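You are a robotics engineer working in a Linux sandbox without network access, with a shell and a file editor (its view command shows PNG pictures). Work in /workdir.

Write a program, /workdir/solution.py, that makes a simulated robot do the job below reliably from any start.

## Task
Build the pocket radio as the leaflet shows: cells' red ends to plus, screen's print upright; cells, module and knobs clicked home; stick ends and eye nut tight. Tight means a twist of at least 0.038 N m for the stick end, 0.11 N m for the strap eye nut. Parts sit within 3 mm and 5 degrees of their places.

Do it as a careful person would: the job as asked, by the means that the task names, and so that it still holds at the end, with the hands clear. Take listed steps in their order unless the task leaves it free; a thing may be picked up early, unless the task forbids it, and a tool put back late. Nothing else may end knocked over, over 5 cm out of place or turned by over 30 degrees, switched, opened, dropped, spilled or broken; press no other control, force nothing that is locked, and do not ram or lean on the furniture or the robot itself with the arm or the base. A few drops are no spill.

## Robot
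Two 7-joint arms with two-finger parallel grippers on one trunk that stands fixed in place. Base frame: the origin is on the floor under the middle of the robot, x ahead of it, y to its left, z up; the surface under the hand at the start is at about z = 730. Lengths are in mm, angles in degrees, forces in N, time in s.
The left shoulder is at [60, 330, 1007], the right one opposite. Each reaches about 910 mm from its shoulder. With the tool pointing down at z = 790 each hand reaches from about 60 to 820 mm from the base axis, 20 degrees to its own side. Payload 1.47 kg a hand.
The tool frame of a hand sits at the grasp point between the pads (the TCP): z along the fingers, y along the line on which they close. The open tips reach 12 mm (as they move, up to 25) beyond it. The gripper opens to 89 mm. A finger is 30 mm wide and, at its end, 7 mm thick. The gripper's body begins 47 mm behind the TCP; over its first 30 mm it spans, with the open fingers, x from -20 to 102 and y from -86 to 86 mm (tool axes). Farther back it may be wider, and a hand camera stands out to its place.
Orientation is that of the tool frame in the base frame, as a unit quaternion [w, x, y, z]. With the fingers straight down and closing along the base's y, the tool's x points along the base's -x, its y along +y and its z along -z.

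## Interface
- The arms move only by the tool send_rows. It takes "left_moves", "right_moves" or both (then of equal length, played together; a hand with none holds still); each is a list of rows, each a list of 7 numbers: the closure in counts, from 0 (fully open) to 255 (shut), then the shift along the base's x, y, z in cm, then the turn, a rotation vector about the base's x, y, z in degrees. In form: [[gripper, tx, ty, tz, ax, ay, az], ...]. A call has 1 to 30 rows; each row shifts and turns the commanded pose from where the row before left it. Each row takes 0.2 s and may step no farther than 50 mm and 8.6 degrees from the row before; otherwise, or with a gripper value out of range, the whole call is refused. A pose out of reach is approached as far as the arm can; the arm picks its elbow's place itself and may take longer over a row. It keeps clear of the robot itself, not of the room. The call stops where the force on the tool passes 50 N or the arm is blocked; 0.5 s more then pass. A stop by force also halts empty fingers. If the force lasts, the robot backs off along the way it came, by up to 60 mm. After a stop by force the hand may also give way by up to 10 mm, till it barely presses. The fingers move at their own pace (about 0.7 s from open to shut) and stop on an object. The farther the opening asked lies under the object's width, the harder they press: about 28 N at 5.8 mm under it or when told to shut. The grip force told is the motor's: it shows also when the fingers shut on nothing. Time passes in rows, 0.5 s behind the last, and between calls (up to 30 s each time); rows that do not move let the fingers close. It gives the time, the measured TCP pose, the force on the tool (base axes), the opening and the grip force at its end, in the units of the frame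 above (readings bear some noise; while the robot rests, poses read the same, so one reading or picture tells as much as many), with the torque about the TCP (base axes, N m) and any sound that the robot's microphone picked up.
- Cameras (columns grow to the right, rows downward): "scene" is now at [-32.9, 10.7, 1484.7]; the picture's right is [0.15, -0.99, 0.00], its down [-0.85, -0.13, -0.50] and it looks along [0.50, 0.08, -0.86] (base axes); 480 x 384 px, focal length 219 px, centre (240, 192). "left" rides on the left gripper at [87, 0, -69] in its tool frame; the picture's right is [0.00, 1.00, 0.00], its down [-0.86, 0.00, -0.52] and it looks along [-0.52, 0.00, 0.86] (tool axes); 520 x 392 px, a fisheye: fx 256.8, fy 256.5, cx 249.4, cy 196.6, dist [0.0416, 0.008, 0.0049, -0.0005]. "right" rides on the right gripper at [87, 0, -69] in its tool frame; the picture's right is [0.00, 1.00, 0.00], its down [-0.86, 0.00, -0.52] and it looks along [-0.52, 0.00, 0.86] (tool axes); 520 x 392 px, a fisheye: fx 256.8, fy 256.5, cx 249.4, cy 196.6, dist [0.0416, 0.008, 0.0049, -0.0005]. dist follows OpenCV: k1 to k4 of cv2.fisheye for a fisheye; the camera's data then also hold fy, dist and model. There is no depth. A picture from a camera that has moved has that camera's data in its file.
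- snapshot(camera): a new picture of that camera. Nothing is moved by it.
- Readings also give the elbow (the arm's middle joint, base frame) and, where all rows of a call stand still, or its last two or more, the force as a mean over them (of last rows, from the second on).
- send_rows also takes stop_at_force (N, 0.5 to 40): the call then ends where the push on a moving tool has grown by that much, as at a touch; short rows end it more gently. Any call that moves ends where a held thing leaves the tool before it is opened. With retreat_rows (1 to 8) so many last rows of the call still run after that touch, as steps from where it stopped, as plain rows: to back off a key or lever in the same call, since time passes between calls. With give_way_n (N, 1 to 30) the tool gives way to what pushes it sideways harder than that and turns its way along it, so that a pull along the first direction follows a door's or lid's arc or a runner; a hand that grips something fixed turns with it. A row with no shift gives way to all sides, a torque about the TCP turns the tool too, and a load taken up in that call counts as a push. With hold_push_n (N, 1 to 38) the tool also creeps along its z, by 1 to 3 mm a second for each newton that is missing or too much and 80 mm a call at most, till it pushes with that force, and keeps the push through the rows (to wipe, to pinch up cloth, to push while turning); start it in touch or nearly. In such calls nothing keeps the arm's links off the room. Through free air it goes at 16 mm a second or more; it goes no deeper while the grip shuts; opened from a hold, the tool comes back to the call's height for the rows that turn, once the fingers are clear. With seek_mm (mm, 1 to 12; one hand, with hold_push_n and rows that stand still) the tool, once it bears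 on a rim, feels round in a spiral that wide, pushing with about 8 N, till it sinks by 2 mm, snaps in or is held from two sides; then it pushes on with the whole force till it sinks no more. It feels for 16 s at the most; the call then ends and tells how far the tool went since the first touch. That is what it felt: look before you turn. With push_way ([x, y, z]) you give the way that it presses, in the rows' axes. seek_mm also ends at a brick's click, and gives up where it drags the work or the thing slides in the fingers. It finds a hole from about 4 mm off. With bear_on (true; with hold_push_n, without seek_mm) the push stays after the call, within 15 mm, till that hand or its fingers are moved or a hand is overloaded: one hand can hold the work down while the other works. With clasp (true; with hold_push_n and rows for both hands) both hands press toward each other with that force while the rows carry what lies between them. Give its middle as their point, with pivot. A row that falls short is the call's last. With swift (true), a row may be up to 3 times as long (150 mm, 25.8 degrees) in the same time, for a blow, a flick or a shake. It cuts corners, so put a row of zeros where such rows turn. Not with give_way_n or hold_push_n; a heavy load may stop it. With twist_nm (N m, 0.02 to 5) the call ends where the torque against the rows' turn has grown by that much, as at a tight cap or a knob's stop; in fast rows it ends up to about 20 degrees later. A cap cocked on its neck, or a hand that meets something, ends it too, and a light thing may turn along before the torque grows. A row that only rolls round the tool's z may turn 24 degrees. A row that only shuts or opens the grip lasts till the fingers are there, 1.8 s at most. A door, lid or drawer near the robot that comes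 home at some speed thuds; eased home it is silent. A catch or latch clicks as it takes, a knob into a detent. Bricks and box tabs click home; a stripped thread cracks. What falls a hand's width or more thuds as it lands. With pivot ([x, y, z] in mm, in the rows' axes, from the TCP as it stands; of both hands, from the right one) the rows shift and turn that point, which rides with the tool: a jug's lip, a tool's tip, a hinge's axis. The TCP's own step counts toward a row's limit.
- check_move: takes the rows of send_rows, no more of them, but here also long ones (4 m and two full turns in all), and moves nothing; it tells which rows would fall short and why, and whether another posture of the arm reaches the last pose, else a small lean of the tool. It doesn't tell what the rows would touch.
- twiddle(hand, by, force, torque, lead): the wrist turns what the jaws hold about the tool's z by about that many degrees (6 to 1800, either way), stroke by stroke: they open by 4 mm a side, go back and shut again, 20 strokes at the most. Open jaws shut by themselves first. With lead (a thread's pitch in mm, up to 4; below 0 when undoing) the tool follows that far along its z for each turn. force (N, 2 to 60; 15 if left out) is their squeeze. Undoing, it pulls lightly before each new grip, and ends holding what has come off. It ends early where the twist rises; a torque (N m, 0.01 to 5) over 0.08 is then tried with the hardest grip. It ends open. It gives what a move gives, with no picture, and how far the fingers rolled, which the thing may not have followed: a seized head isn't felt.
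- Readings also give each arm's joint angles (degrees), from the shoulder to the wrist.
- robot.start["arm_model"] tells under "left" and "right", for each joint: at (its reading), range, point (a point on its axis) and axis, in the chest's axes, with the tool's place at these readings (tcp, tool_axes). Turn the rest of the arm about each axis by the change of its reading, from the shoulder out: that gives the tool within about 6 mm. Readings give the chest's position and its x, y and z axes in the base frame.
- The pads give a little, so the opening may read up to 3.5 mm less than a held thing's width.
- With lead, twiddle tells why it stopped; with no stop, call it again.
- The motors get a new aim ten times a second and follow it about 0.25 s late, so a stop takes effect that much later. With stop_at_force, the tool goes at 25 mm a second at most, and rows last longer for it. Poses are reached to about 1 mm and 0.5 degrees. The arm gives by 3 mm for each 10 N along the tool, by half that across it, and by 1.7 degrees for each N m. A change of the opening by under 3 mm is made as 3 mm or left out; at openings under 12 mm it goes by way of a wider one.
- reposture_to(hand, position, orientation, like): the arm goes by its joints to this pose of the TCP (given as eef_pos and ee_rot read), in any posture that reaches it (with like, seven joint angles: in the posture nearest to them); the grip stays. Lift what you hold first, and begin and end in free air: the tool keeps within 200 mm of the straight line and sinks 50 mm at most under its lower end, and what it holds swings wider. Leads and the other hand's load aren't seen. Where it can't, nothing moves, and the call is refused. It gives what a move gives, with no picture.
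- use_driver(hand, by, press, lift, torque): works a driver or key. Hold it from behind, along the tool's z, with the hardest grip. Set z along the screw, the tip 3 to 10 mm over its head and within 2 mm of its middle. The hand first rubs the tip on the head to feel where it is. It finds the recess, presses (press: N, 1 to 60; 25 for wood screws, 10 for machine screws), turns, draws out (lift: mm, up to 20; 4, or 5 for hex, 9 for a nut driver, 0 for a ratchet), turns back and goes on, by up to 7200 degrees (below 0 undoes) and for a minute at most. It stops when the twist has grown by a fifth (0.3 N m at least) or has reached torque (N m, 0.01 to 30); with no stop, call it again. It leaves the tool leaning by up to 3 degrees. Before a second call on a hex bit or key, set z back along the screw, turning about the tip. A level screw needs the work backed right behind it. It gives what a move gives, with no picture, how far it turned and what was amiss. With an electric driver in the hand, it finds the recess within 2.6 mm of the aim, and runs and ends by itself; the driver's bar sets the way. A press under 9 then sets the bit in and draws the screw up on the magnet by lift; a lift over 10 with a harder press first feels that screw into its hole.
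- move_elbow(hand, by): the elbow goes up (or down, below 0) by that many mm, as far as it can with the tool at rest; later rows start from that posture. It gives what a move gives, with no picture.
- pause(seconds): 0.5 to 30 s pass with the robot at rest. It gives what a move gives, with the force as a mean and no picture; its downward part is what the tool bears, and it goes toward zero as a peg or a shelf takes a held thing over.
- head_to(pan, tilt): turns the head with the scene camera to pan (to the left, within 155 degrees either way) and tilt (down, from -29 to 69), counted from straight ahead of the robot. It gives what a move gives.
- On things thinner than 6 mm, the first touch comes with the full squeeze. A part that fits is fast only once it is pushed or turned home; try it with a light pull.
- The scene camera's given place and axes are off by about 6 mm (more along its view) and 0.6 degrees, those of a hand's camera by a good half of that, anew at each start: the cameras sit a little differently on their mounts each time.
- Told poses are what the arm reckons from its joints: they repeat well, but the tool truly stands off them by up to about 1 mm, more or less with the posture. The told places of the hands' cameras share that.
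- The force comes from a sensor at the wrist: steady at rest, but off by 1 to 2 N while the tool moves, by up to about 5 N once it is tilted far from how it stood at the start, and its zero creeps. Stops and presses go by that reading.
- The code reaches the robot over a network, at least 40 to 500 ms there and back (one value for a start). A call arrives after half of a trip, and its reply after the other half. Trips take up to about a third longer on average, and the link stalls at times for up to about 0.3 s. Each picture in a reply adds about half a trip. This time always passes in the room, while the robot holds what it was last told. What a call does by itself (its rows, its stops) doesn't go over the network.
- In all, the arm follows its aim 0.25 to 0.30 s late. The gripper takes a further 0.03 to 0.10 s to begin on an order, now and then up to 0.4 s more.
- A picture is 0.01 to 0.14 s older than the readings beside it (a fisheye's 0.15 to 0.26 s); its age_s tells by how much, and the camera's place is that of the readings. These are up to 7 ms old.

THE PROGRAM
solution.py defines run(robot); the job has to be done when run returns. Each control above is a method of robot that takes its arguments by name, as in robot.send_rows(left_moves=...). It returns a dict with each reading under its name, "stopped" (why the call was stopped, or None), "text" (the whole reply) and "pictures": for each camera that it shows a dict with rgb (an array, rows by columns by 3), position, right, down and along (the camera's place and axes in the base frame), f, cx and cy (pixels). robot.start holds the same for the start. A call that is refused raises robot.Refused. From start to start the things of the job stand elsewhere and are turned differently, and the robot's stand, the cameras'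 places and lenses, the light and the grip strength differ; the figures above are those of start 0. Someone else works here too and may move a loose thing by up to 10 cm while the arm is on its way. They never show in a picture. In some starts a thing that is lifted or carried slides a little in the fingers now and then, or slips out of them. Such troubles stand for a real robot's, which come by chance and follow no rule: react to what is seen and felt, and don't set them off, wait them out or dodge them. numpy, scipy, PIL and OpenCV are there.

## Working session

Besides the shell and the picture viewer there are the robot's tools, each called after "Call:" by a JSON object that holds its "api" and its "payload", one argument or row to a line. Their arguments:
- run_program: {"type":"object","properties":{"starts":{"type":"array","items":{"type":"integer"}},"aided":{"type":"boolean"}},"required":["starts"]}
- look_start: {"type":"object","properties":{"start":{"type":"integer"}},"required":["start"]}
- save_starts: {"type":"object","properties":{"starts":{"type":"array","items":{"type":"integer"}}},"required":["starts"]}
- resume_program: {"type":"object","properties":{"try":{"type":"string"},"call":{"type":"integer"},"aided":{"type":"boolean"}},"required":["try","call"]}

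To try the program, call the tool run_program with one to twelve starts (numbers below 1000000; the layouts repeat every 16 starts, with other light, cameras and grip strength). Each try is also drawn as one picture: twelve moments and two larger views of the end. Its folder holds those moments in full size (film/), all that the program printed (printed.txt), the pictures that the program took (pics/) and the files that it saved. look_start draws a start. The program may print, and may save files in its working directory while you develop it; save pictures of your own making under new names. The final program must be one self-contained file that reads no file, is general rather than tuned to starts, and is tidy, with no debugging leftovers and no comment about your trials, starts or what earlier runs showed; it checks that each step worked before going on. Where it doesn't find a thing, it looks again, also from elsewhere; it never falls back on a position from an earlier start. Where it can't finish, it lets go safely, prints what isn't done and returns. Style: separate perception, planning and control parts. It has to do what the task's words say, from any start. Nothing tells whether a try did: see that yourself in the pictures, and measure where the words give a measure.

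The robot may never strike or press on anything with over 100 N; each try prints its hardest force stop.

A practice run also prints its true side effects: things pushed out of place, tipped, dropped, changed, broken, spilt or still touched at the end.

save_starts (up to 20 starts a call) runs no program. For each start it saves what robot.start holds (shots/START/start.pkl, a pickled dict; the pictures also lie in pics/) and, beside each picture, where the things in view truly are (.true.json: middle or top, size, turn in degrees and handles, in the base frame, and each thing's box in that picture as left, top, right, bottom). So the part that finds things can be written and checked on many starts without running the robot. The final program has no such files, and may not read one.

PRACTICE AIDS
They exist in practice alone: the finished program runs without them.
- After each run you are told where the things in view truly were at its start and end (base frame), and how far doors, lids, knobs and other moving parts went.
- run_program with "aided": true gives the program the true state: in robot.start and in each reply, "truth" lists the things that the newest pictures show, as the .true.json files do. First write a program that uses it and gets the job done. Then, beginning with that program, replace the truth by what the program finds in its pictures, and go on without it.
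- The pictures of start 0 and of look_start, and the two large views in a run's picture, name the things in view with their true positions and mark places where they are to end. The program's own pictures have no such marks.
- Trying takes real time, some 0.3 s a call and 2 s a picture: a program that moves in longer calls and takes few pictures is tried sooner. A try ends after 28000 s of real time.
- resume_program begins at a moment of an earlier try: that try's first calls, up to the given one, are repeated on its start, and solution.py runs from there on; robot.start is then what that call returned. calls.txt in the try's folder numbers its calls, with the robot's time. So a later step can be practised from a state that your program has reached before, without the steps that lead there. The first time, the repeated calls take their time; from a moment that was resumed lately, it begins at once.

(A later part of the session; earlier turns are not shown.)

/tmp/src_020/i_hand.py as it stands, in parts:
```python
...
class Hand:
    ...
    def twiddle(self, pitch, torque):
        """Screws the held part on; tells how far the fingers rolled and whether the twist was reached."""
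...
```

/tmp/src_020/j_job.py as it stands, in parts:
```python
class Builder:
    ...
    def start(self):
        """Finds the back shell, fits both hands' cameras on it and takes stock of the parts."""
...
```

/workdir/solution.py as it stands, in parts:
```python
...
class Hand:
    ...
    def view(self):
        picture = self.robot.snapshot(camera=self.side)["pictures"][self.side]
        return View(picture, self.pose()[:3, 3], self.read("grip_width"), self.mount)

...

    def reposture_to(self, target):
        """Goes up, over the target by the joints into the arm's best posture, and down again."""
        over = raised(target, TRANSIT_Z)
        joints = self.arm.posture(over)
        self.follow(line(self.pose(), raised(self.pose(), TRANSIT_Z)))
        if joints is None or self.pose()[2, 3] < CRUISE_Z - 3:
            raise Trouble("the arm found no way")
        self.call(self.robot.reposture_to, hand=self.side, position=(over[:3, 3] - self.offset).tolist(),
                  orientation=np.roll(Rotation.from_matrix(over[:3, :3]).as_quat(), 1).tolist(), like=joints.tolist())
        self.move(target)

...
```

```bash
cd /workdir; cp solution.py /tmp/solution_025.py; rm -rf /tmp/src_025; cp -r src /tmp/src_025; for s in 78 81; do n=$(grep twiddle runs/025_start$s/calls.txt | head -1 | cut -d' ' -f1); echo "start $s first twiddle $n"; sed -n "$((n-16)),$((n+16))p" runs/025_start$s/calls.txt | awk '{printf "%s:%s:%s ",$1,$2,$4}' | sed 's/send_rows/r/g; s/reposture_to/P/g; s/snapshot/SNAP/g'; echo; k=$(head -$n runs/025_start$s/calls.txt | grep -c snapshot); ls runs/025_start$s/pics/*.png | grep -v "/000_" | sed -n "$((k-3)),$((k+4))p" | sed 's/.*\///' | tr '\n' ' '; echo; done; OMP_NUM_THREADS=1 python3 dev/ends2.py 025; cp pics/tmp.png pics/ends025.png
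```

```text
start 78 first twiddle 346
330:510.4:SNAP 331:513.5:r 332:518.5:P 333:519.9:r 334:521.1:r 335:521.1:SNAP 336:522.3:r 337:525.7:r 338:526.7:r 339:527.9:r 340:529.7:r 341:534.9:r 342:534.9:SNAP 343:536.1:r 344:537.3:r 345:541.9:r 346:561.6:twiddle 347:562.6:r 348:563.8:r 349:565.1:r 350:568.1:P 351:569.1:r 352:572.3:P 353:574.1:r 354:574.1:SNAP 355:575.8:r 356:575.9:SNAP 357:602.8:r 358:606.7:r 359:608.1:r 360:608.1:SNAP 361:609.2:r 362:612.6:r 
368_left.png 370_left.png 376_left.png 383_left.png 396_right.png 398_right.png 403_right.png 421_right.png 
start 81 first twiddle 377
361:595.1:r 362:598.7:r 363:599.8:r 364:601.0:r 365:602.2:r 366:603.3:r 367:604.9:r 368:606.8:r 369:610.0:r 370:610.2:SNAP 371:611.6:r 372:612.7:r 373:613.9:r 374:615.0:r 375:616.6:r 376:617.8:r 377:637.7:twiddle 378:638.8:r 379:640.0:r 380:641.3:r 381:644.9:P 382:646.1:r 383:647.4:r 384:647.6:SNAP 385:649.5:r 386:649.7:SNAP 387:660.5:r 388:662.5:P 389:663.8:r 390:665.4:r 391:665.6:SNAP 392:668.5:r 393:669.6:r 
396_left.png 398_left.png 403_left.png 414_left.png 429_left.png 431_left.png 436_left.png 453_left.png 
```

View /workdir/pics/ends025.png

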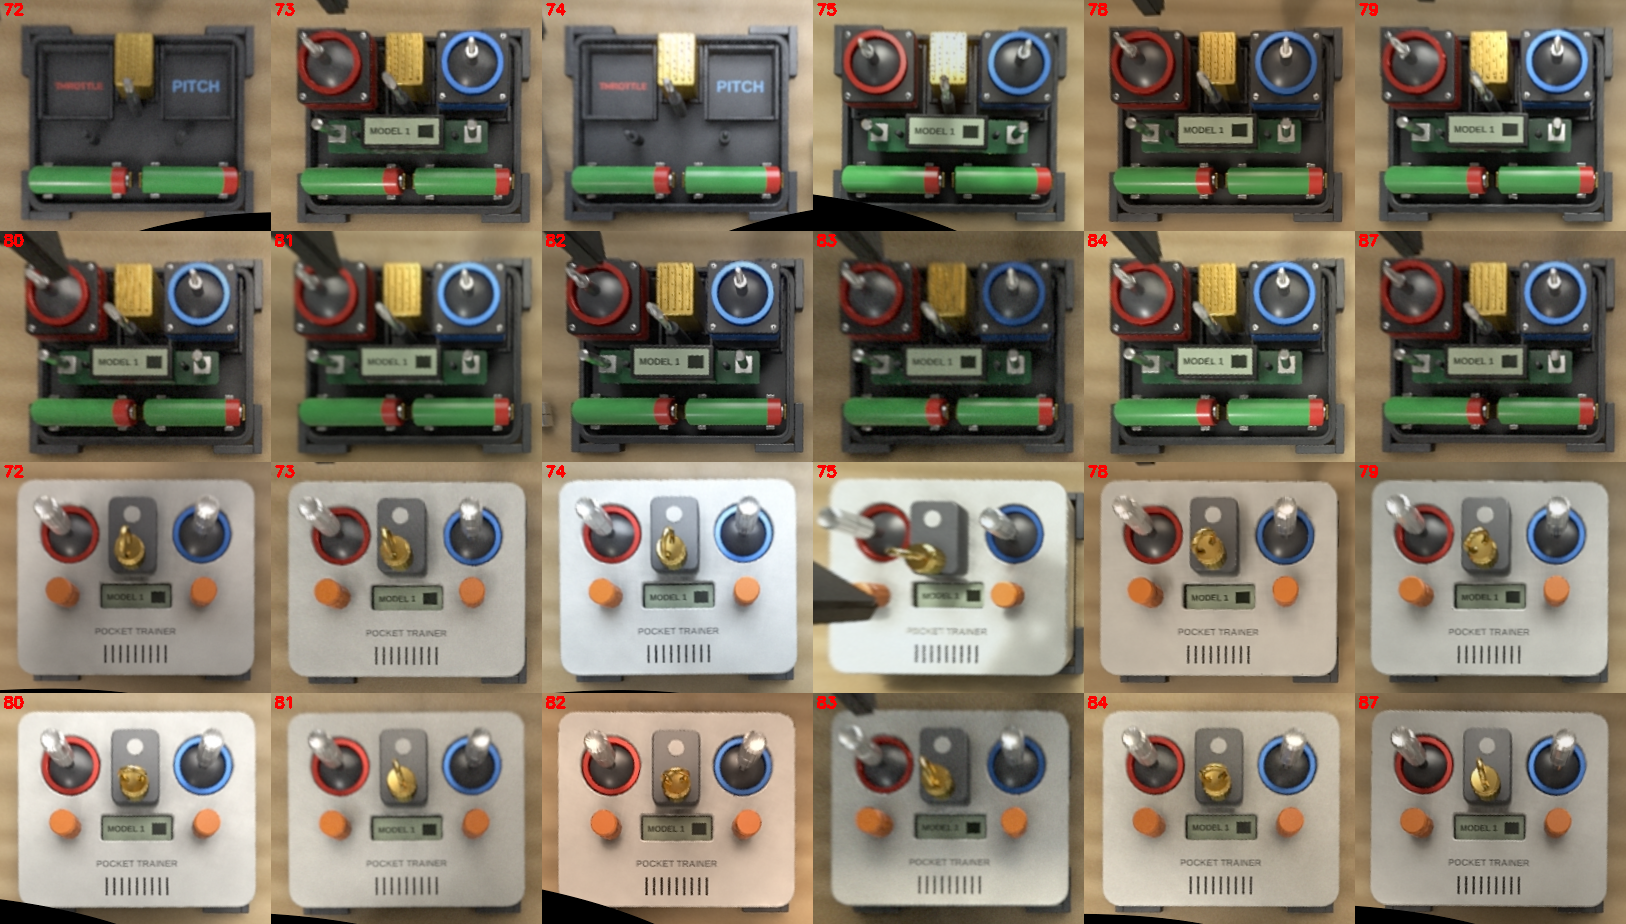

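```bash
cd /workdir && cmp solution.py /tmp/solution_025.py && wc -l solution.py && ls && ls runs 2>/dev/null | tail -20; cat dev/sheet.py
```

```text
2041 solution.py
dev
pics
runs
shots
solution.py
src
src_old
start0
020_start70
020_start71
020_start76
020_start77
021_start76
022_start76
023_start76
024_start76
025_start72
025_start73
025_start74
025_start75
025_start78
025_start79
025_start80
025_start81
025_start82
025_start83
025_start84
025_start87
# usage: sheet.py RUN n1 n2 ... : contact sheet of a run's own pictures
import sys,glob,cv2,numpy as np
ims=[]
for n in sys.argv[2:]:
    f=glob.glob(f'/workdir/runs/{sys.argv[1]}/pics/{int(n):03d}_*.png')[0]; im=cv2.resize(cv2.imread(f),(520,392)); cv2.putText(im,f.split('/')[-1][:-4],(5,18),0,.6,(0,0,255),2); ims.append(im)
while len(ims)%3: ims.append(ims[0]*0)
cv2.imwrite('/workdir/pics/tmp.png',np.vstack([np.hstack(ims[i:i+3]) for i in range(0,len(ims),3)]))
```

```bash
cd /workdir && grep -n "def twiddle" -A45 solution.py | head -120; grep -n "def enter" -A110 solution.py
```

```text
1620:    def twiddle(self, pitch, torque):
1621-        """Screws the held part on; tells how far the fingers rolled and whether the twist was reached."""
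1622-        self.held_width = None
1623-        stop = self.call(self.robot.twiddle, hand=self.side, by=540, force=15, lead=pitch, torque=torque)
1624-        self.closure = closure_for(self.read("grip_width"))
1625-        if stop and "twist" not in stop:
1626-            raise Trouble(f"the part couldn't be turned ({stop})")
1627-        return self.reply["fingers rolled"], bool(stop)
1628-
1629-
1630-class Builder:
1631-    """Does the job, one hand at a time."""
1632-
1633-    def __init__(self, robot):
1634-        self.robot = robot
1635-        self.hands = {side: Hand(robot, side) for side in ("right", "left")}
1636-        self.hand = self.world = self.planner = None
1637-        self.step = self.plan = self.held = None
1638-
1639-    # ----- Getting to know the workplace
1640-
1641-    def set_site(self, shell):
1642-        self.world = World(shell)
1643-        self.planner = Planner(self.world, [hand.arm for hand in self.hands.values()])
1644-
1645-    def use(self, arm):
1646-        """Makes this arm the working one; the other one gets out of the way."""
1647-        if self.hand and self.hand.arm is not arm:
1648-            self.hand.park()
1649-        self.hand, self.planner.active = self.hands[arm.side], arm
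1650-
1651-    def view(self):
1652-        view = self.hand.view()
1653-        view.balance(self.world.site)
1654-        return view
1655-
1656-    def start(self):
1657-        """Finds the back shell, fits both hands' cameras on it and takes stock of the parts."""
1658-        for hand in self.hands.values():
1659-            hand.open(WIDEST)
1660-            hand.park()
1661-        self.hand = None
1662-        self.set_site(self.spot_shell())
1663-        views = []
1664-        for hand in self.hands.values():
1665-            self.use(hand.arm)
1893:    def enter(self):
1894-        """Lowers the held part until its seat guides it; where it catches on the rim, it feels around."""
1895-        hand, step = self.hand, self.step
1896-        over = shift(z=step.rim + 10)
1897-        hand.travel(over @ self.plan.end)
1898-        for radius in (1.5, 2.2, 2.2, 2.6, 3):
1899-            end = self.aim()
1900-            hand.align(shift(z=step.rim + 3) @ end)
1901-            hand.feel(shift(z=-2.5) @ end, 3, stretch=7)
1902-            if self.height() > step.caught:
1903-                hand.rub(radius)
1904-            if self.height() > step.caught and (is_round(self.held) or radius == 3):
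1905-                hand.press(8, seek_mm=4)
1906-            if self.height() > step.caught:
1907-                self.check_hold(self.view())
1908-            if self.height() < step.caught or self.has_clicked():
1909-                return
1910-            hand.move(placed(hand.pose(), (*hand.pose()[:2, 3], (over @ end)[2, 3])))
1911-        raise Trouble("the part didn't go into its seat")
1912-
1913-    def click(self):
1914-        for force in (self.step.push, self.step.push + 8):
1915-            self.hand.press(force)
1916-            if self.has_clicked():
1917-                return
1918-        raise Trouble("the part didn't click home")
1919-
1920-    def screw(self):
1921-        """Turns the part down its thread, with the fingers following it, until it is tight at two tries in a row."""
1922-        hand, (pitch, torque) = self.hand, self.step.thread
1923-        height, was_tight = max(self.height(), 0), False
1924-        tips = self.seat() @ shift(*self.step.kind.grips[0][0])
1925-        for _ in range(10):
1926-            rolled, tight = hand.twiddle(pitch, torque)
1927-            height = max(height - pitch * rolled / 360, 0)
1928-            yaw = heading(-hand.pose()[:3, 0])
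1929-            tool = fingertips_at(shift(z=height) @ tips @ turn(Z, yaw) @ DOWN, self.plan.width)
1930-            self.held = self.held.at(inverse(tool) @ shift(z=height) @ self.seat())
1931-            if was_tight and tight and rolled < 45:
1932-                return
1933-            was_tight = tight
1934-            hand.move(tool)
1935-        raise Trouble("the part didn't get tight")
1936-
1937-    def confirm(self, thing):
1938-        """Looks whether the part sits in its place, and from then on counts it as a piece of the radio."""
1939-        world, views = self.world, self.look_at(thing)
1940-        covers = thing.shape is FACE_SHELL
1941-        if not covers:
1942-            world.track(views, [thing])
1943-        thing = thing.at(seated(thing, self.seat()))
1944-        fit = refine(thing, views, thing.pose, (2, 2, 2, 3, 3, 3), [] if covers else world.radio)
1945-        aside, above, _ = misfit(fit, self.seat())
1946-        if fit.score < 0.25 or np.hypot(aside, above) > 4:
1947-            world.loose.append(fit)
1948-            raise Trouble("the part isn't seen in its place")
1949-        world.radio.append(thing)
1950-
1951-    def put_in(self):
1952-        if not self.is_caught(self.carried()):
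1953-            self.lift()
1954-            self.enter()
1955-        self.world.strayed = True
1956-        if self.step.push:
1957-            self.click()
1958-        if self.step.thread:
1959-            self.screw()
1960-        self.confirm(self.let_go(8))
1961-
1962-    def is_home(self, thing):
1963-        """Whether a part that lies in its seat needs nothing more."""
1964-        aside, above, askew = misfit(thing, self.seat())
1965-        fastened = self.has_clicked() if self.step.push else not self.step.thread
1966-        return fastened and aside < 2.5 and above < 2 and askew < 4
1967-
1968-    # ----- The job
1969-
1970-    def clear_hand(self):
1971-        """Gets the hand empty and clear after a trouble, and notes where the part is to be looked for."""
1972-        hand = self.hand
1973-        if self.held and hand.held_width:
1974-            with contextlib.suppress(Trouble):
1975-                self.lift()
1976-                self.set_down(self.plan.pick)
1977-        with contextlib.suppress(Trouble):
1978-            if self.held:
1979-                self.world.strayed, thing = True, self.carried()
1980-                thing.score = 0.0
1981-                self.world.loose.append(thing if self.is_caught(thing) else self.world.dropped(thing))
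1982-                self.let_go(8)
1983-            if hand.closure == 255:
1984-                hand.open(hand.read("grip_width") + 8)
1985-            hand.move(raised(hand.pose()))
1986-
1987-    def advance(self):
1988-        """Brings the step's part one move on, and tells whether it is in."""
1989-        thing = self.locate()
1990-        if self.is_home(thing):
1991-            self.world.loose.remove(thing)
1992-            self.confirm(thing)
1993-            return True
1994-        if not self.is_fast(thing):
1995-            for hand in self.hands.values():
1996-                hand.clicked = False
1997-        plan = self.planner.plan(thing, self.step)
1998-        if plan is None:
1999-            self.planner.failed = []
2000-            raise Trouble("the part lies where it can't be gripped")
2001-        self.take(plan)
2002-        if not plan.builds:
2003-            self.lift()
```

```bash
cd /workdir && cat runs/025_start78/printed.txt | head -40; sed -n 330,360p runs/025_start78/calls.txt | cut -c1-220; python3 dev/sheet.py 025_start78 376 383 396 398; cp pics/tmp.png pics/n78.png; python3 dev/sheet.py 025_start81 403 414 429 431; cp pics/tmp.png pics/n81.png
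```

```text
eye nut: the part couldn't be turned (the grip shut on nothing).
The radio is built.
330 510.4 s snapshot
331 513.5 s send_rows
332 518.5 s reposture_to
333 519.9 s send_rows
334 521.1 s send_rows
335 521.1 s snapshot
336 522.3 s send_rows
337 525.7 s send_rows
338 526.7 s send_rows
339 527.9 s send_rows
340 529.7 s send_rows
341 534.9 s send_rows
342 534.9 s snapshot
343 536.1 s send_rows
344 537.3 s send_rows
345 541.9 s send_rows
346 561.6 s twiddle
347 562.6 s send_rows
348 563.8 s send_rows
349 565.1 s send_rows
350 568.1 s reposture_to
351 569.1 s send_rows
352 572.3 s reposture_to
353 574.1 s send_rows
354 574.1 s snapshot
355 575.8 s send_rows
356 575.9 s snapshot
357 602.8 s send_rows
358 606.7 s send_rows
359 608.1 s send_rows
360 608.1 s snapshot
```

View /workdir/pics/n78.png

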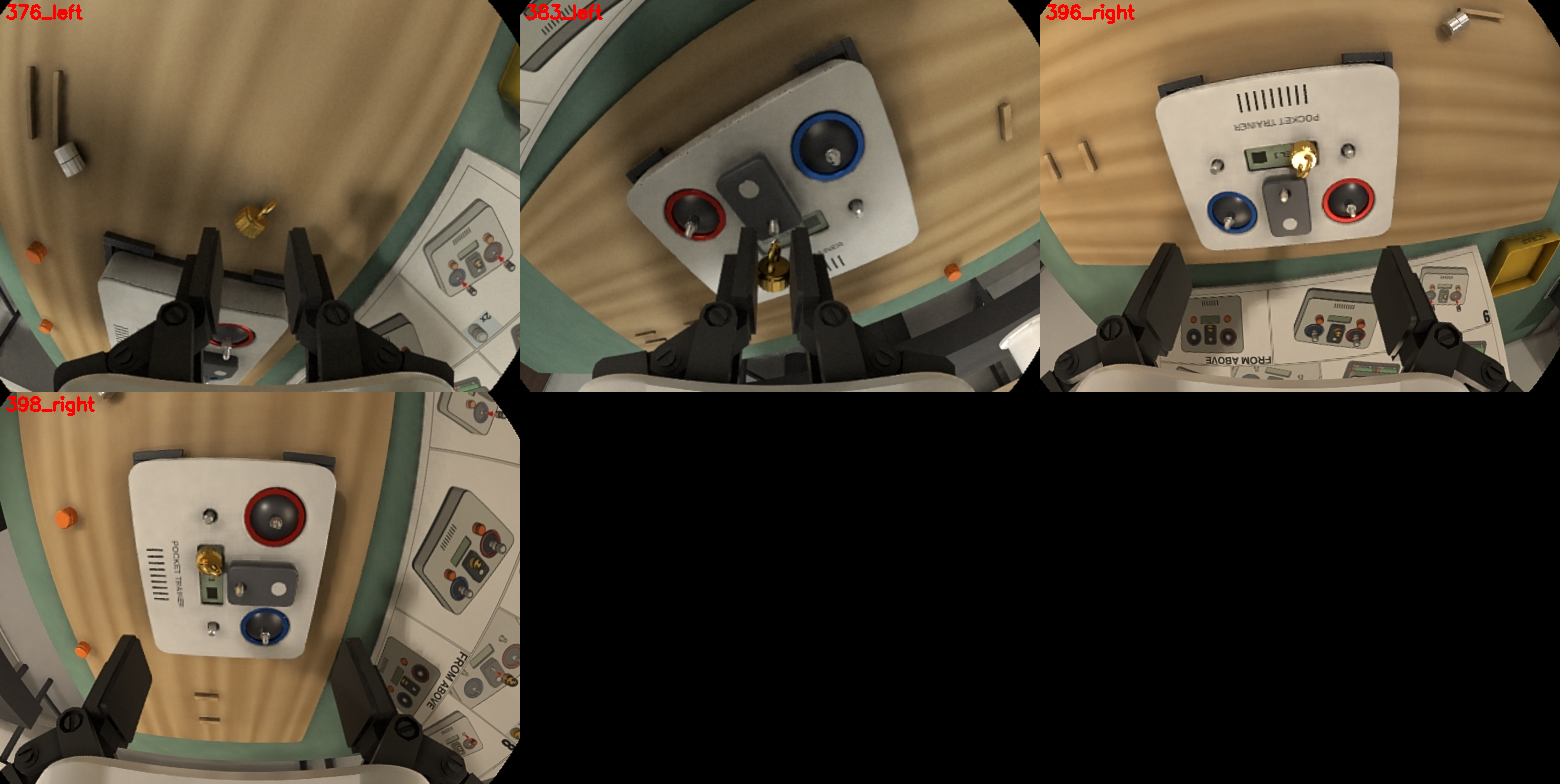

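View /workdir/pics/n81.png

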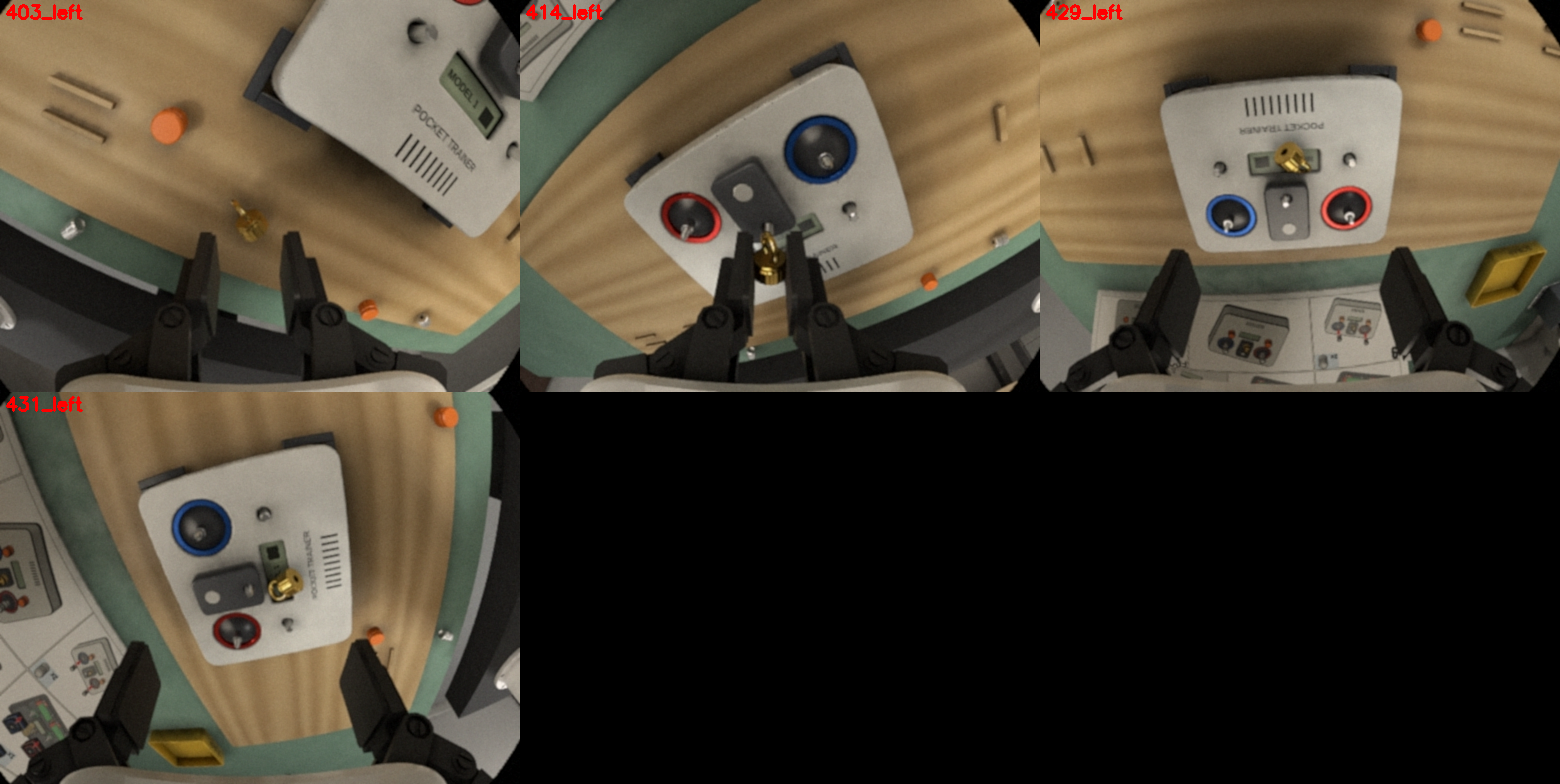

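```bash
cd /workdir && sed -n 1500,1628p solution.py; sed -n 1800,1892p solution.py; ls dev; ls runs/025_start78; sed -n 370,380p runs/025_start81/calls.txt
```

```text
        pose = shift(*self.offset + self.read("eef_pos"))
        pose[:3, :3] = Rotation.from_quat(np.roll(self.read("ee_rot"), -1)).as_matrix()
        return pose

    def view(self):
        picture = self.robot.snapshot(camera=self.side)["pictures"][self.side]
        return View(picture, self.pose()[:3, 3], self.read("grip_width"), self.mount)

    def call(self, control, **arguments):
        """Runs one of the robot's controls and tells why it stopped early, if it did."""
        try:
            self.reply = control(**arguments)
        except self.robot.Refused as refusal:
            raise Trouble(f"the robot refused a move ({refusal})") from None
        self.clicked |= any(sound in (self.reply.get("heard") or "") for sound in ("snap", "click"))
        if self.held_width and self.read("grip_width") < 0.6 * self.held_width:
            self.held_width = None
            raise Trouble("the part slipped out of the fingers")
        return self.reply["stopped"]

    def follow(self, poses, **options):
        """Goes through the poses, a row for each, and comes to rest."""
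        rows = np.array([[self.closure, *(end - start)[:3, 3] / 10, *turn_between(start, end)]
                         for start, end in zip(poses, [*poses[1:], poses[-1]])])
        for first in range(0, len(rows), 30):
            stop = self.call(self.robot.send_rows, **{f"{self.side}_moves": rows[first:first + 30].tolist()}, **options)
            if stop:
                return stop
        return None

    def go(self, poses):
        """Follows a way that ought to be free."""
        stop = self.follow(poses)
        if not self.is_at(poses[-1], 6, 3):
            raise Trouble(f"the arm didn't get all the way ({stop or 'it fell short'})")

    def is_at(self, target, distance, angle):
        pose = self.pose()
        return norm((target - pose)[:3, 3]) < distance and norm(turn_between(pose, target)) < angle

    def move(self, target):
        if not self.is_at(target, 1, 0.5):
            self.go(line(self.pose(), target))

    def align(self, target):
        """Goes to the pose as exactly as the arm can."""
        for _ in range(4):
            if not self.is_at(target, 0.45, 0.4):
                self.go(line(self.pose(), target))

    def roll(self, angle):
        """Turns the upright tool about the vertical."""
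        count = int(abs(angle) / 23) + 1
        self.go([self.pose() @ turn(Z, -part) for part in np.linspace(0, angle, count + 1)])

    def swing_to(self, target):
        """Goes up, round the shoulder and down again to the target."""
        start, joints = self.pose(), self.arm.posture(target)
        wrist = self.arm.wrist_angle(target) if joints is None else joints[6]
        over = self.arm.path(raised(start), self.read("joint angles")[6], raised(target), wrist)
        self.go(line(start, over[0])[:-1] + over + line(over[-1], target)[1:])

    def reposture_to(self, target):
        """Goes up, over the target by the joints into the arm's best posture, and down again."""
        over = raised(target, TRANSIT_Z)
        joints = self.arm.posture(over)
        self.follow(line(self.pose(), raised(self.pose(), TRANSIT_Z)))
        if joints is None or self.pose()[2, 3] < CRUISE_Z - 3:
            raise Trouble("the arm found no way")
        self.call(self.robot.reposture_to, hand=self.side, position=(over[:3, 3] - self.offset).tolist(),
                  orientation=np.roll(Rotation.from_matrix(over[:3, :3]).as_quat(), 1).tolist(), like=joints.tolist())
        self.move(target)

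    def travel(self, target):
        """Goes to the target over all that lies on the bench: by rows with a load or if it is near, else by joints."""
        joints, held = self.arm.posture(raised(target)), self.held_width
        by_rows = held or joints is None or np.abs(joints - self.read("joint angles")).max() < 25
        first, second = (self.swing_to, self.reposture_to) if by_rows else (self.reposture_to, self.swing_to)
        try:
            first(target)
        except Trouble:
            if held != self.held_width:
                raise
            second(target)

    def park(self):
        self.travel(self.arm.pose_at(310, 38 * self.arm.sign, 980, 120 * self.arm.sign))

    def feel(self, target, force, stretch=100.0):
        """Goes slowly and straight to the target, and tells whether it was stopped by a touch."""
        for waypoint in line(self.pose(), target, stretch)[1:]:
            if self.follow(line(self.pose(), waypoint, 2.5), stop_at_force=force):
                return True
        if not self.is_at(target, 4, 3):
            raise Trouble("the arm fell short")
        return False

    def press(self, force, **options):
        """Pushes along the tool, then eases off."""
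        self.follow([self.pose()] * 8, hold_push_n=force, **options)
        self.follow([self.pose()] * 5, hold_push_n=1.5)

    def rub(self, radius):
        """Presses lightly while it goes round in a widening circle."""
        steps = [radius * min(k / 8, 1) * turn(Z, 45 * k)[:3, 0] for k in range(17)] + [np.zeros(3)] * 3
        self.follow([shift(*step) @ self.pose() for step in steps], hold_push_n=3)

    def open(self, opening):
        self.held_width = None
        if closure_for(opening) != self.closure:
            self.closure = closure_for(opening)
            self.follow([self.pose()])

    def grip(self, least, most):
        """Shuts the fingers and tells whether they hold something of such a width."""
        self.open(0)
        if least < self.read("grip_width") < most:
            self.held_width = self.read("grip_width")
        return bool(self.held_width)

    def twiddle(self, pitch, torque):
        """Screws the held part on; tells how far the fingers rolled and whether the twist was reached."""
        self.held_width = None
        stop = self.call(self.robot.twiddle, hand=self.side, by=540, force=15, lead=pitch, torque=torque)
        self.closure = closure_for(self.read("grip_width"))
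        if stop and "twist" not in stop:
            raise Trouble(f"the part couldn't be turned ({stop})")
        return self.reply["fingers rolled"], bool(stop)

    def approach(self, plan):
        """Looks once more from right above, then lowers the open fingers to the part; returns the pose aimed at."""
        self.use(plan.arm)
        hand = self.hand
        hand.travel(plan.hover())
        hand.open(plan.opening)
        fit = settle(plan.thing, [self.view()], self.world.others(plan.thing), 2.0)
        if fit.score < plan.thing.kind.sure - 0.15 or norm(fit.middle - plan.thing.middle) > 5:
            raise Trouble("the part is no longer in its place")
        pick = shift(*(fit.middle - plan.thing.middle) * (1, 1, 0)) @ plan.pick
        hand.move(pick @ inverse(plan.pick) @ plan.hover())
        if not hand.feel(pick, 4):
            hand.align(pick)
        elif hand.is_at(pick, 3, 3):
            hand.move(hand.pose() @ shift(z=-1.5))
        else:
            self.planner.failed.append(plan)
            raise Trouble("the fingers met something beside the part")
        return pick

    def take(self, plan):
        world, pick, hand = self.world, self.approach(plan), self.hand
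        if not hand.grip(plan.width - 4.5 if plan.builds else 0.75 * plan.width - 1.5, plan.width + 3):
            self.planner.failed.append(plan)
            if hand.read("grip_width") < 0.5 * plan.width:
                world.loose.remove(plan.thing)
                world.ghosts.append(plan.thing)
            raise Trouble(f"the fingers closed to {hand.read('grip_width')} mm instead of {plan.width:.0f}")
        x, _, z = (inverse(hand.pose()) @ pick)[:3, 3]
        self.plan, self.held = plan, plan.thing.at(shift(x, 0, z) @ inverse(plan.pick) @ plan.thing.pose)
        world.loose.remove(plan.thing)

    def carried(self):
        return self.held.at(self.hand.pose() @ self.held.pose)

    def check_hold(self, view):
        """Finds how the part really sits in the fingers, since it may have slid."""
        fit = fit_in_hand(self.carried(), view)
        if fit.score > 0.35:
            self.held = fit.at(inverse(view.tool) @ fit.pose)

    def lift(self):
        """Raises the held part clear of its surroundings."""
        way = line(self.hand.pose(), shift(z=10) @ self.hand.pose(), 2.5)
        if self.is_fast(self.carried()) or self.hand.follow(way, stop_at_force=15):
            self.world.loose.append(self.let_go())
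            raise Trouble("the part doesn't come free")

    def let_go(self, margin=None):
        """Opens the fingers just enough and takes the hand away; returns the part as it was left."""
        hand, thing = self.hand, self.carried()
        self.held = None
        hand.open(self.plan.opening if margin is None else self.plan.width + margin)
        hand.move(raised(hand.pose()))
        return thing

    def set_down(self, end):
        """Brings the held part over the end pose and lowers it until it stands."""
        hand = self.hand
        hand.travel(shift(z=22) @ end)
        hand.feel(shift(z=-10) @ end, 3)
        self.world.loose.append(self.world.dropped(self.let_go()))

    # ----- Putting a part in

    def seat(self):
        return self.world.seat(self.step)

    def height(self):
        return misfit(self.carried(), self.seat())[1]

    def is_caught(self, thing):
        """Whether the part is so deep in its seat that the seat guides it."""
        aside, above, askew = misfit(thing, self.seat())
        return aside < 4.5 and above < self.step.caught and askew < 8

    def has_clicked(self):
        return any(hand.clicked for hand in self.hands.values())

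    def is_fast(self, thing):
        """Whether the part hangs on the radio, so that the radio would come along if it were lifted."""
        return misfit(thing, self.seat())[0] < 12 and (self.has_clicked() or self.step.thread and self.is_caught(thing))

    def aim(self):
        """The tool's pose that brings the held part into its seat, as the camera sees both now."""
        view = self.view()
        self.check_hold(view)
        self.world.track([view], [self.carried()])
        end = seated(self.carried(), self.seat()) @ self.held.back
        if norm(swing(end[:3, 2], -Z)) > 9:
            raise Trouble("the part hangs askew in the fingers")
        return end

ba.py
base.py
build.sh
cal.pkl
cal_views.pkl
collect.py
colours.pkl
colours.py
ctl.py
dims.pkl
dims.py
draw.py
drop.py
ds.py
dump_fits.py
ed.py
ends.py
ends2.py
exp1.py
feat.py
feat0.pkl
feat1.pkl
feat2.py
feat3.py
fitdims.py
fits.pkl
fits0.pkl
fits1.pkl
ghosts.py
ghosts0.pkl
ghosts1.pkl
he0.npy
heights.py
kin.py
log.py
rec.py
replay.py
rivals.py
rivals0.pkl
rivals1.pkl
scores.py
sheet.py
show.py
snap.py
stickfaces.py
survey0.pkl
survey1.pkl
survey3.py
test_bore.py
test_cell.py
test_close.py
test_edge.py
test_hold.py
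test_plan.py
test_survey.py
test_survey2.py
vis.py
cal.pkl
calls.txt
film
film.png
pics
printed.txt
solution.py
370 610.2 s snapshot
371 611.6 s send_rows
372 612.7 s send_rows
373 613.9 s send_rows
374 615.0 s send_rows
375 616.6 s send_rows
376 617.8 s send_rows
377 637.7 s twiddle
378 638.8 s send_rows
379 640.0 s send_rows
380 641.3 s send_rows
```

```bash
cd /workdir; grep -n "Step(" solution.py
```

```text
412:    Step("left cell", KINDS["cell"], (-42, 38.3, 14), 14, 9, push=22),
413:    Step("right cell", KINDS["cell"], (-42, -37.8, 14), 14, 9, push=22),
414:    Step("link module", KINDS["link module"], (35.5, 0, 3), 10, 5.5, push=26),
415:    Step("screen board", KINDS["screen board"], (-12, 0, 18), 9, 2.2),
416:    Step("throttle gimbal", KINDS["throttle gimbal"], (29, 44, 3), 12, 2.2),
417:    Step("pitch gimbal", KINDS["pitch gimbal"], (29, -44, 3), 12, 2.2),
418:    Step("face shell", KINDS["face shell"], (0, 0, 8), 24, 2.0),
419:    Step("eye nut", KINDS["eye nut"], (9, 0, 46), 8, 6.6, thread=(0.8, 0.16)),
420:    Step("left knob", KINDS["knob"], (-12, 44, 36), 8, 5.2, push=24),
421:    Step("right knob", KINDS["knob"], (-12, -44, 36), 8, 5.2, push=24),
422:    Step("left stick end", KINDS["stick end"], (29, 44, 44), 8, 5.2, thread=(0.7, 0.06)),
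423:    Step("right stick end", KINDS["stick end"], (29, -44, 44), 8, 5.2, thread=(0.7, 0.06)))
```

```bash
cd /workdir && cat > solution.py <<'EOF'
def show(tag, r):
    print(tag, {k: r[k] for k in r if k.startswith("left") and "joint" not in k and "elbow" not in k}, r.get("stopped"), r.get("fingers rolled"), r.get("heard"))

def look(robot):
    r = robot.snapshot(camera="left")
    for t in r.get("truth", []):
        if any(w in str(t.get("name")) for w in ("nut", "face", "back")):
            print("   ", t)

def run(robot):
    print(robot.start["text"])
    look(robot)
    for i in range(3):
        r = robot.twiddle(hand="left", by=540, force=15, lead=0.8, torque=0.16)
        print(r["text"])
        look(robot)
        if r["stopped"]:
            break
EOF
```

```text
(no output)
```

Call:
{"api": "resume_program", "payload": {
  "try": "025_start78",
  "call": 345,
  "aided": true
}}

```text
start 78: the program ran to its end; ended at 556 s after 3 calls; force stops 0; side effects: rd back is still touched; picture: runs/026_start78/film.png
truly, at the start (base frame, mm): screen board middle [627.0, -325.0, 754.0], turned 151.0 degrees; throttle gimbal middle [758.0, -370.0, 760.0], turned -160.0 degrees; pitch gimbal middle [686.0, -219.0, 765.0], turned -24.0 degrees; radio face shell middle [680.0, 283.0, 760.0], turned -78.0 degrees; lithium cell middle [491.0, 321.0, 739.0], turned 163.0 degrees; lithium cell middle [549.0, 271.0, 750.0], turned 171.0 degrees; link module middle [550.0, -237.0, 754.0], turned 80.0 degrees; stick end middle [548.0, 112.0, 747.0], turned 107.0 degrees; trim knob middle [468.0, -141.0, 747.0], turned -96.0 degrees; stick end middle [420.0, 207.0, 736.0], turned 42.0 degrees; trim knob middle [502.0, 14.0, 747.0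], turned 141.0 degrees; strap eye nut middle [668.0, 111.0, 749.0], turned 77.0 degrees; radio building board middle [608.0, -25.0, 739.0], turned -90.0 degrees; radio back shell middle [643.0, -25.0, 768.0], turned -90.0 degrees
truly, at the end (base frame, mm): screen board middle [631.0, -25.0, 772.0], turned -90.0 degrees; throttle gimbal middle [672.0, 20.0, 768.0], turned -180.0 degrees; pitch gimbal middle [672.0, -68.0, 768.0], turned -90.0 degrees; radio face shell middle [643.0, -25.0, 768.0], turned -90.0 degrees; stick end middle [549.0, 113.0, 747.0], turned 33.0 degrees; trim knob middle [468.0, -141.0, 747.0], turned -96.0 degrees; radio back shell middle [643.0, -25.0, 768.0], turned -90.0 degrees; radio building board middle [608.0, -25.0, 739.0], turned -90.0 degrees; radio leaflet middle [895.0, -10.0, 863.0], turned -86.0 degrees; scrap tray middle [838.0, 290.0, 742.0], turned -90.0 degrees
wrist_torque: [0.03, 0.07, -0.01]
left_grip_width: 16.0
left_gripper_force: 28.1
left_joint angles: [19.5, 56.7, 21.6, 58.0, -19.1, 68.3, 9.1]
left_elbow: [310.0, 221.1, 1127.1]
right_eef_pos: [304.2, -520.8, 980.0]
right_ee_rot: [-0.002, 0.866, 0.5, 0.002]
right_wrist_force: [0.4, 0.0, 0.1]
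right_mean force: [0.35, -0.01, 0.04]
right_wrist_torque: [0.0, 0.09, 0.0]
right_grip_width: 88.9
right_gripper_force: 0.1
right_joint angles: [-35.8, -32.3, -2.0, 144.2, -0.9, 68.2, -97.2]
right_elbow: [-32.1, -266.0, 1283.0]
left joints allow a turn about the tool's z of: [190.0, -180.0]
chest position: [-0.0, 0.0, 1007.2]
chest axes: [[1.0, 0.0, 0.0001], [0.0, 1.0, 0.0], [-0.0001, 0.0, 1.0]]
head pan, tilt: [0.1, 58.0]
    {'name': 'radio face shell', 'centre': [643.0, -25.0, 768.0], 'size': [158.0, 130.0, 38.0], 'yaw': -90.0, 'tilt': 0, 'foot_top_z': [749.0, 787.0]}
    {'name': 'strap eye nut', 'centre': [657.0, -29.0, 803.0], 'size': [17.0, 17.0, 24.0], 'yaw': 57.0, 'tilt': 92, 'foot_top_z': [791.0, 815.0]}
    {'name': 'radio back shell', 'centre': [643.0, -25.0, 768.0], 'size': [158.0, 130.0, 54.0], 'yaw': -90.0, 'tilt': 0, 'foot_top_z': [741.0, 795.0]}
clock: 555.4
left_eef_pos: [653.3, -23.4, 819.5]
left_ee_rot: [0.003, 0.985, -0.174, 0.002]
left_wrist_force: [1.0, 0.2, 1.4]
left_mean force: [0.95, 0.05, 1.33]
left_wrist_torque: [0.02, 0.09, -0.01]
left_grip_width: 0.0
left_gripper_force: 21.9
left_joint angles: [22.9, 55.3, 14.3, 59.4, -12.5, 66.3, 16.2]
left_elbow: [304.0, 213.1, 1131.7]
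right_eef_pos: [304.2, -520.8, 979.9]
right_ee_rot: [-0.002, 0.866, 0.5, 0.002]
right_wrist_force: [0.2, -0.1, -0.1]
right_mean force: [0.27, -0.15, -0.16]
right_wrist_torque: [0.01, 0.06, 0.01]
right_grip_width: 88.9
right_gripper_force: 0.0
right_joint angles: [-35.8, -32.3, -2.0, 144.2, -0.9, 68.2, -97.2]
right_elbow: [-32.1, -266.0, 1283.0]
chest position: [0.1, 0.0, 1007.2]
chest axes: [[1.0, 0.0, 0.0], [0.0, 1.0, 0.0], [0.0, 0.0, 1.0]]
head pan, tilt: [0.1, 58.0]
fingers rolled: 170.0
strokes: 2
stopped: the grip shut on nothing
    {'name': 'radio face shell', 'centre': [643.0, -25.0, 768.0], 'size': [158.0, 130.0, 38.0], 'yaw': -90.0, 'tilt': 0, 'foot_top_z': [749.0, 787.0]}
    {'name': 'strap eye nut', 'centre': [619.0, -5.0, 784.0], 'size': [17.0, 17.0, 24.0], 'yaw': 56.0, 'tilt': 89, 'foot_top_z': [772.0, 795.0]}
    {'name': 'radio back shell', 'centre': [643.0, -25.0, 768.0], 'size': [158.0, 130.0, 54.0], 'yaw': -90.0, 'tilt': 0, 'foot_top_z': [741.0, 795.0]}
```

```bash
cd /workdir && head -12 runs/026_start78/printed.txt; ls runs/026_start78/pics; python3 - <<'EOF'
import glob,cv2,numpy as np
fs=sorted(glob.glob('/workdir/runs/026_start78/pics/*left.png'))
a=[cv2.imread(f) for f in fs[-2:]]
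b=cv2.imread(glob.glob('/workdir/runs/025_start78/pics/383_*.png')[0])
ims=[cv2.resize(x[150:350,150:350],(600,600),interpolation=cv2.INTER_CUBIC) for x in [b]+a]
cv2.imwrite('/workdir/pics/tmp.png',np.hstack(ims))
EOF
grep -n '"eye nut"' -B1 -A6 /tmp/solution_025.py | head -80
```

```text
clock: 535.7
left_eef_pos: [653.0, -25.2, 822.3]
left_ee_rot: [0.002, 0.966, -0.257, -0.001]
left_wrist_force: [0.4, 0.1, 3.6]
left_mean force: [1.25, -0.4, 2.79]
left_wrist_torque: [0.03, 0.07, -0.01]
left_grip_width: 16.0
left_gripper_force: 28.1
left_joint angles: [19.5, 56.7, 21.6, 58.0, -19.1, 68.3, 9.1]
left_elbow: [310.0, 221.1, 1127.1]
right_eef_pos: [304.2, -520.8, 980.0]
right_ee_rot: [-0.002, 0.866, 0.5, 0.002]
389_left.json
389_left.png
392_left.json
392_left.png
381-         [((0, 0, 12), 0, 23.5)], ribbed=True),
382:    Kind("eye nut", EYE_NUT, ("brass",), 8, 0.47,
383-         [(LYING @ turn(Z, roll), 360) for roll in (0, 60, 120)] + [(turn(Y, 115) @ turn(Z, 90), 360), (UPRIGHT, 180)],
384-         ROUND, [((0, 0, 2.5), 0, 16.4)]),
385-    Kind("knob", KNOB, ("orange",), 7, 0.42, [(UPRIGHT, 0), (LYING, 180)], ROUND,
386-         [((0, 0, 2.5), 0, 15.8)], bore=6.0),
387-    Kind("stick end", STICK_END, ("steel",), 7, 0.47, [(LYING, 180), (UPRIGHT, 0)], ROUND,
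388-         [((0, 0, 5), 0, 12.5)], bore=3.8))}
--
418-    Step("face shell", KINDS["face shell"], (0, 0, 8), 24, 2.0),
419:    Step("eye nut", KINDS["eye nut"], (9, 0, 46), 8, 6.6, thread=(0.8, 0.16)),
420-    Step("left knob", KINDS["knob"], (-12, 44, 36), 8, 5.2, push=24),
421-    Step("right knob", KINDS["knob"], (-12, -44, 36), 8, 5.2, push=24),
422-    Step("left stick end", KINDS["stick end"], (29, 44, 44), 8, 5.2, thread=(0.7, 0.06)),
423-    Step("right stick end", KINDS["stick end"], (29, -44, 44), 8, 5.2, thread=(0.7, 0.06)))
424-
425-
```

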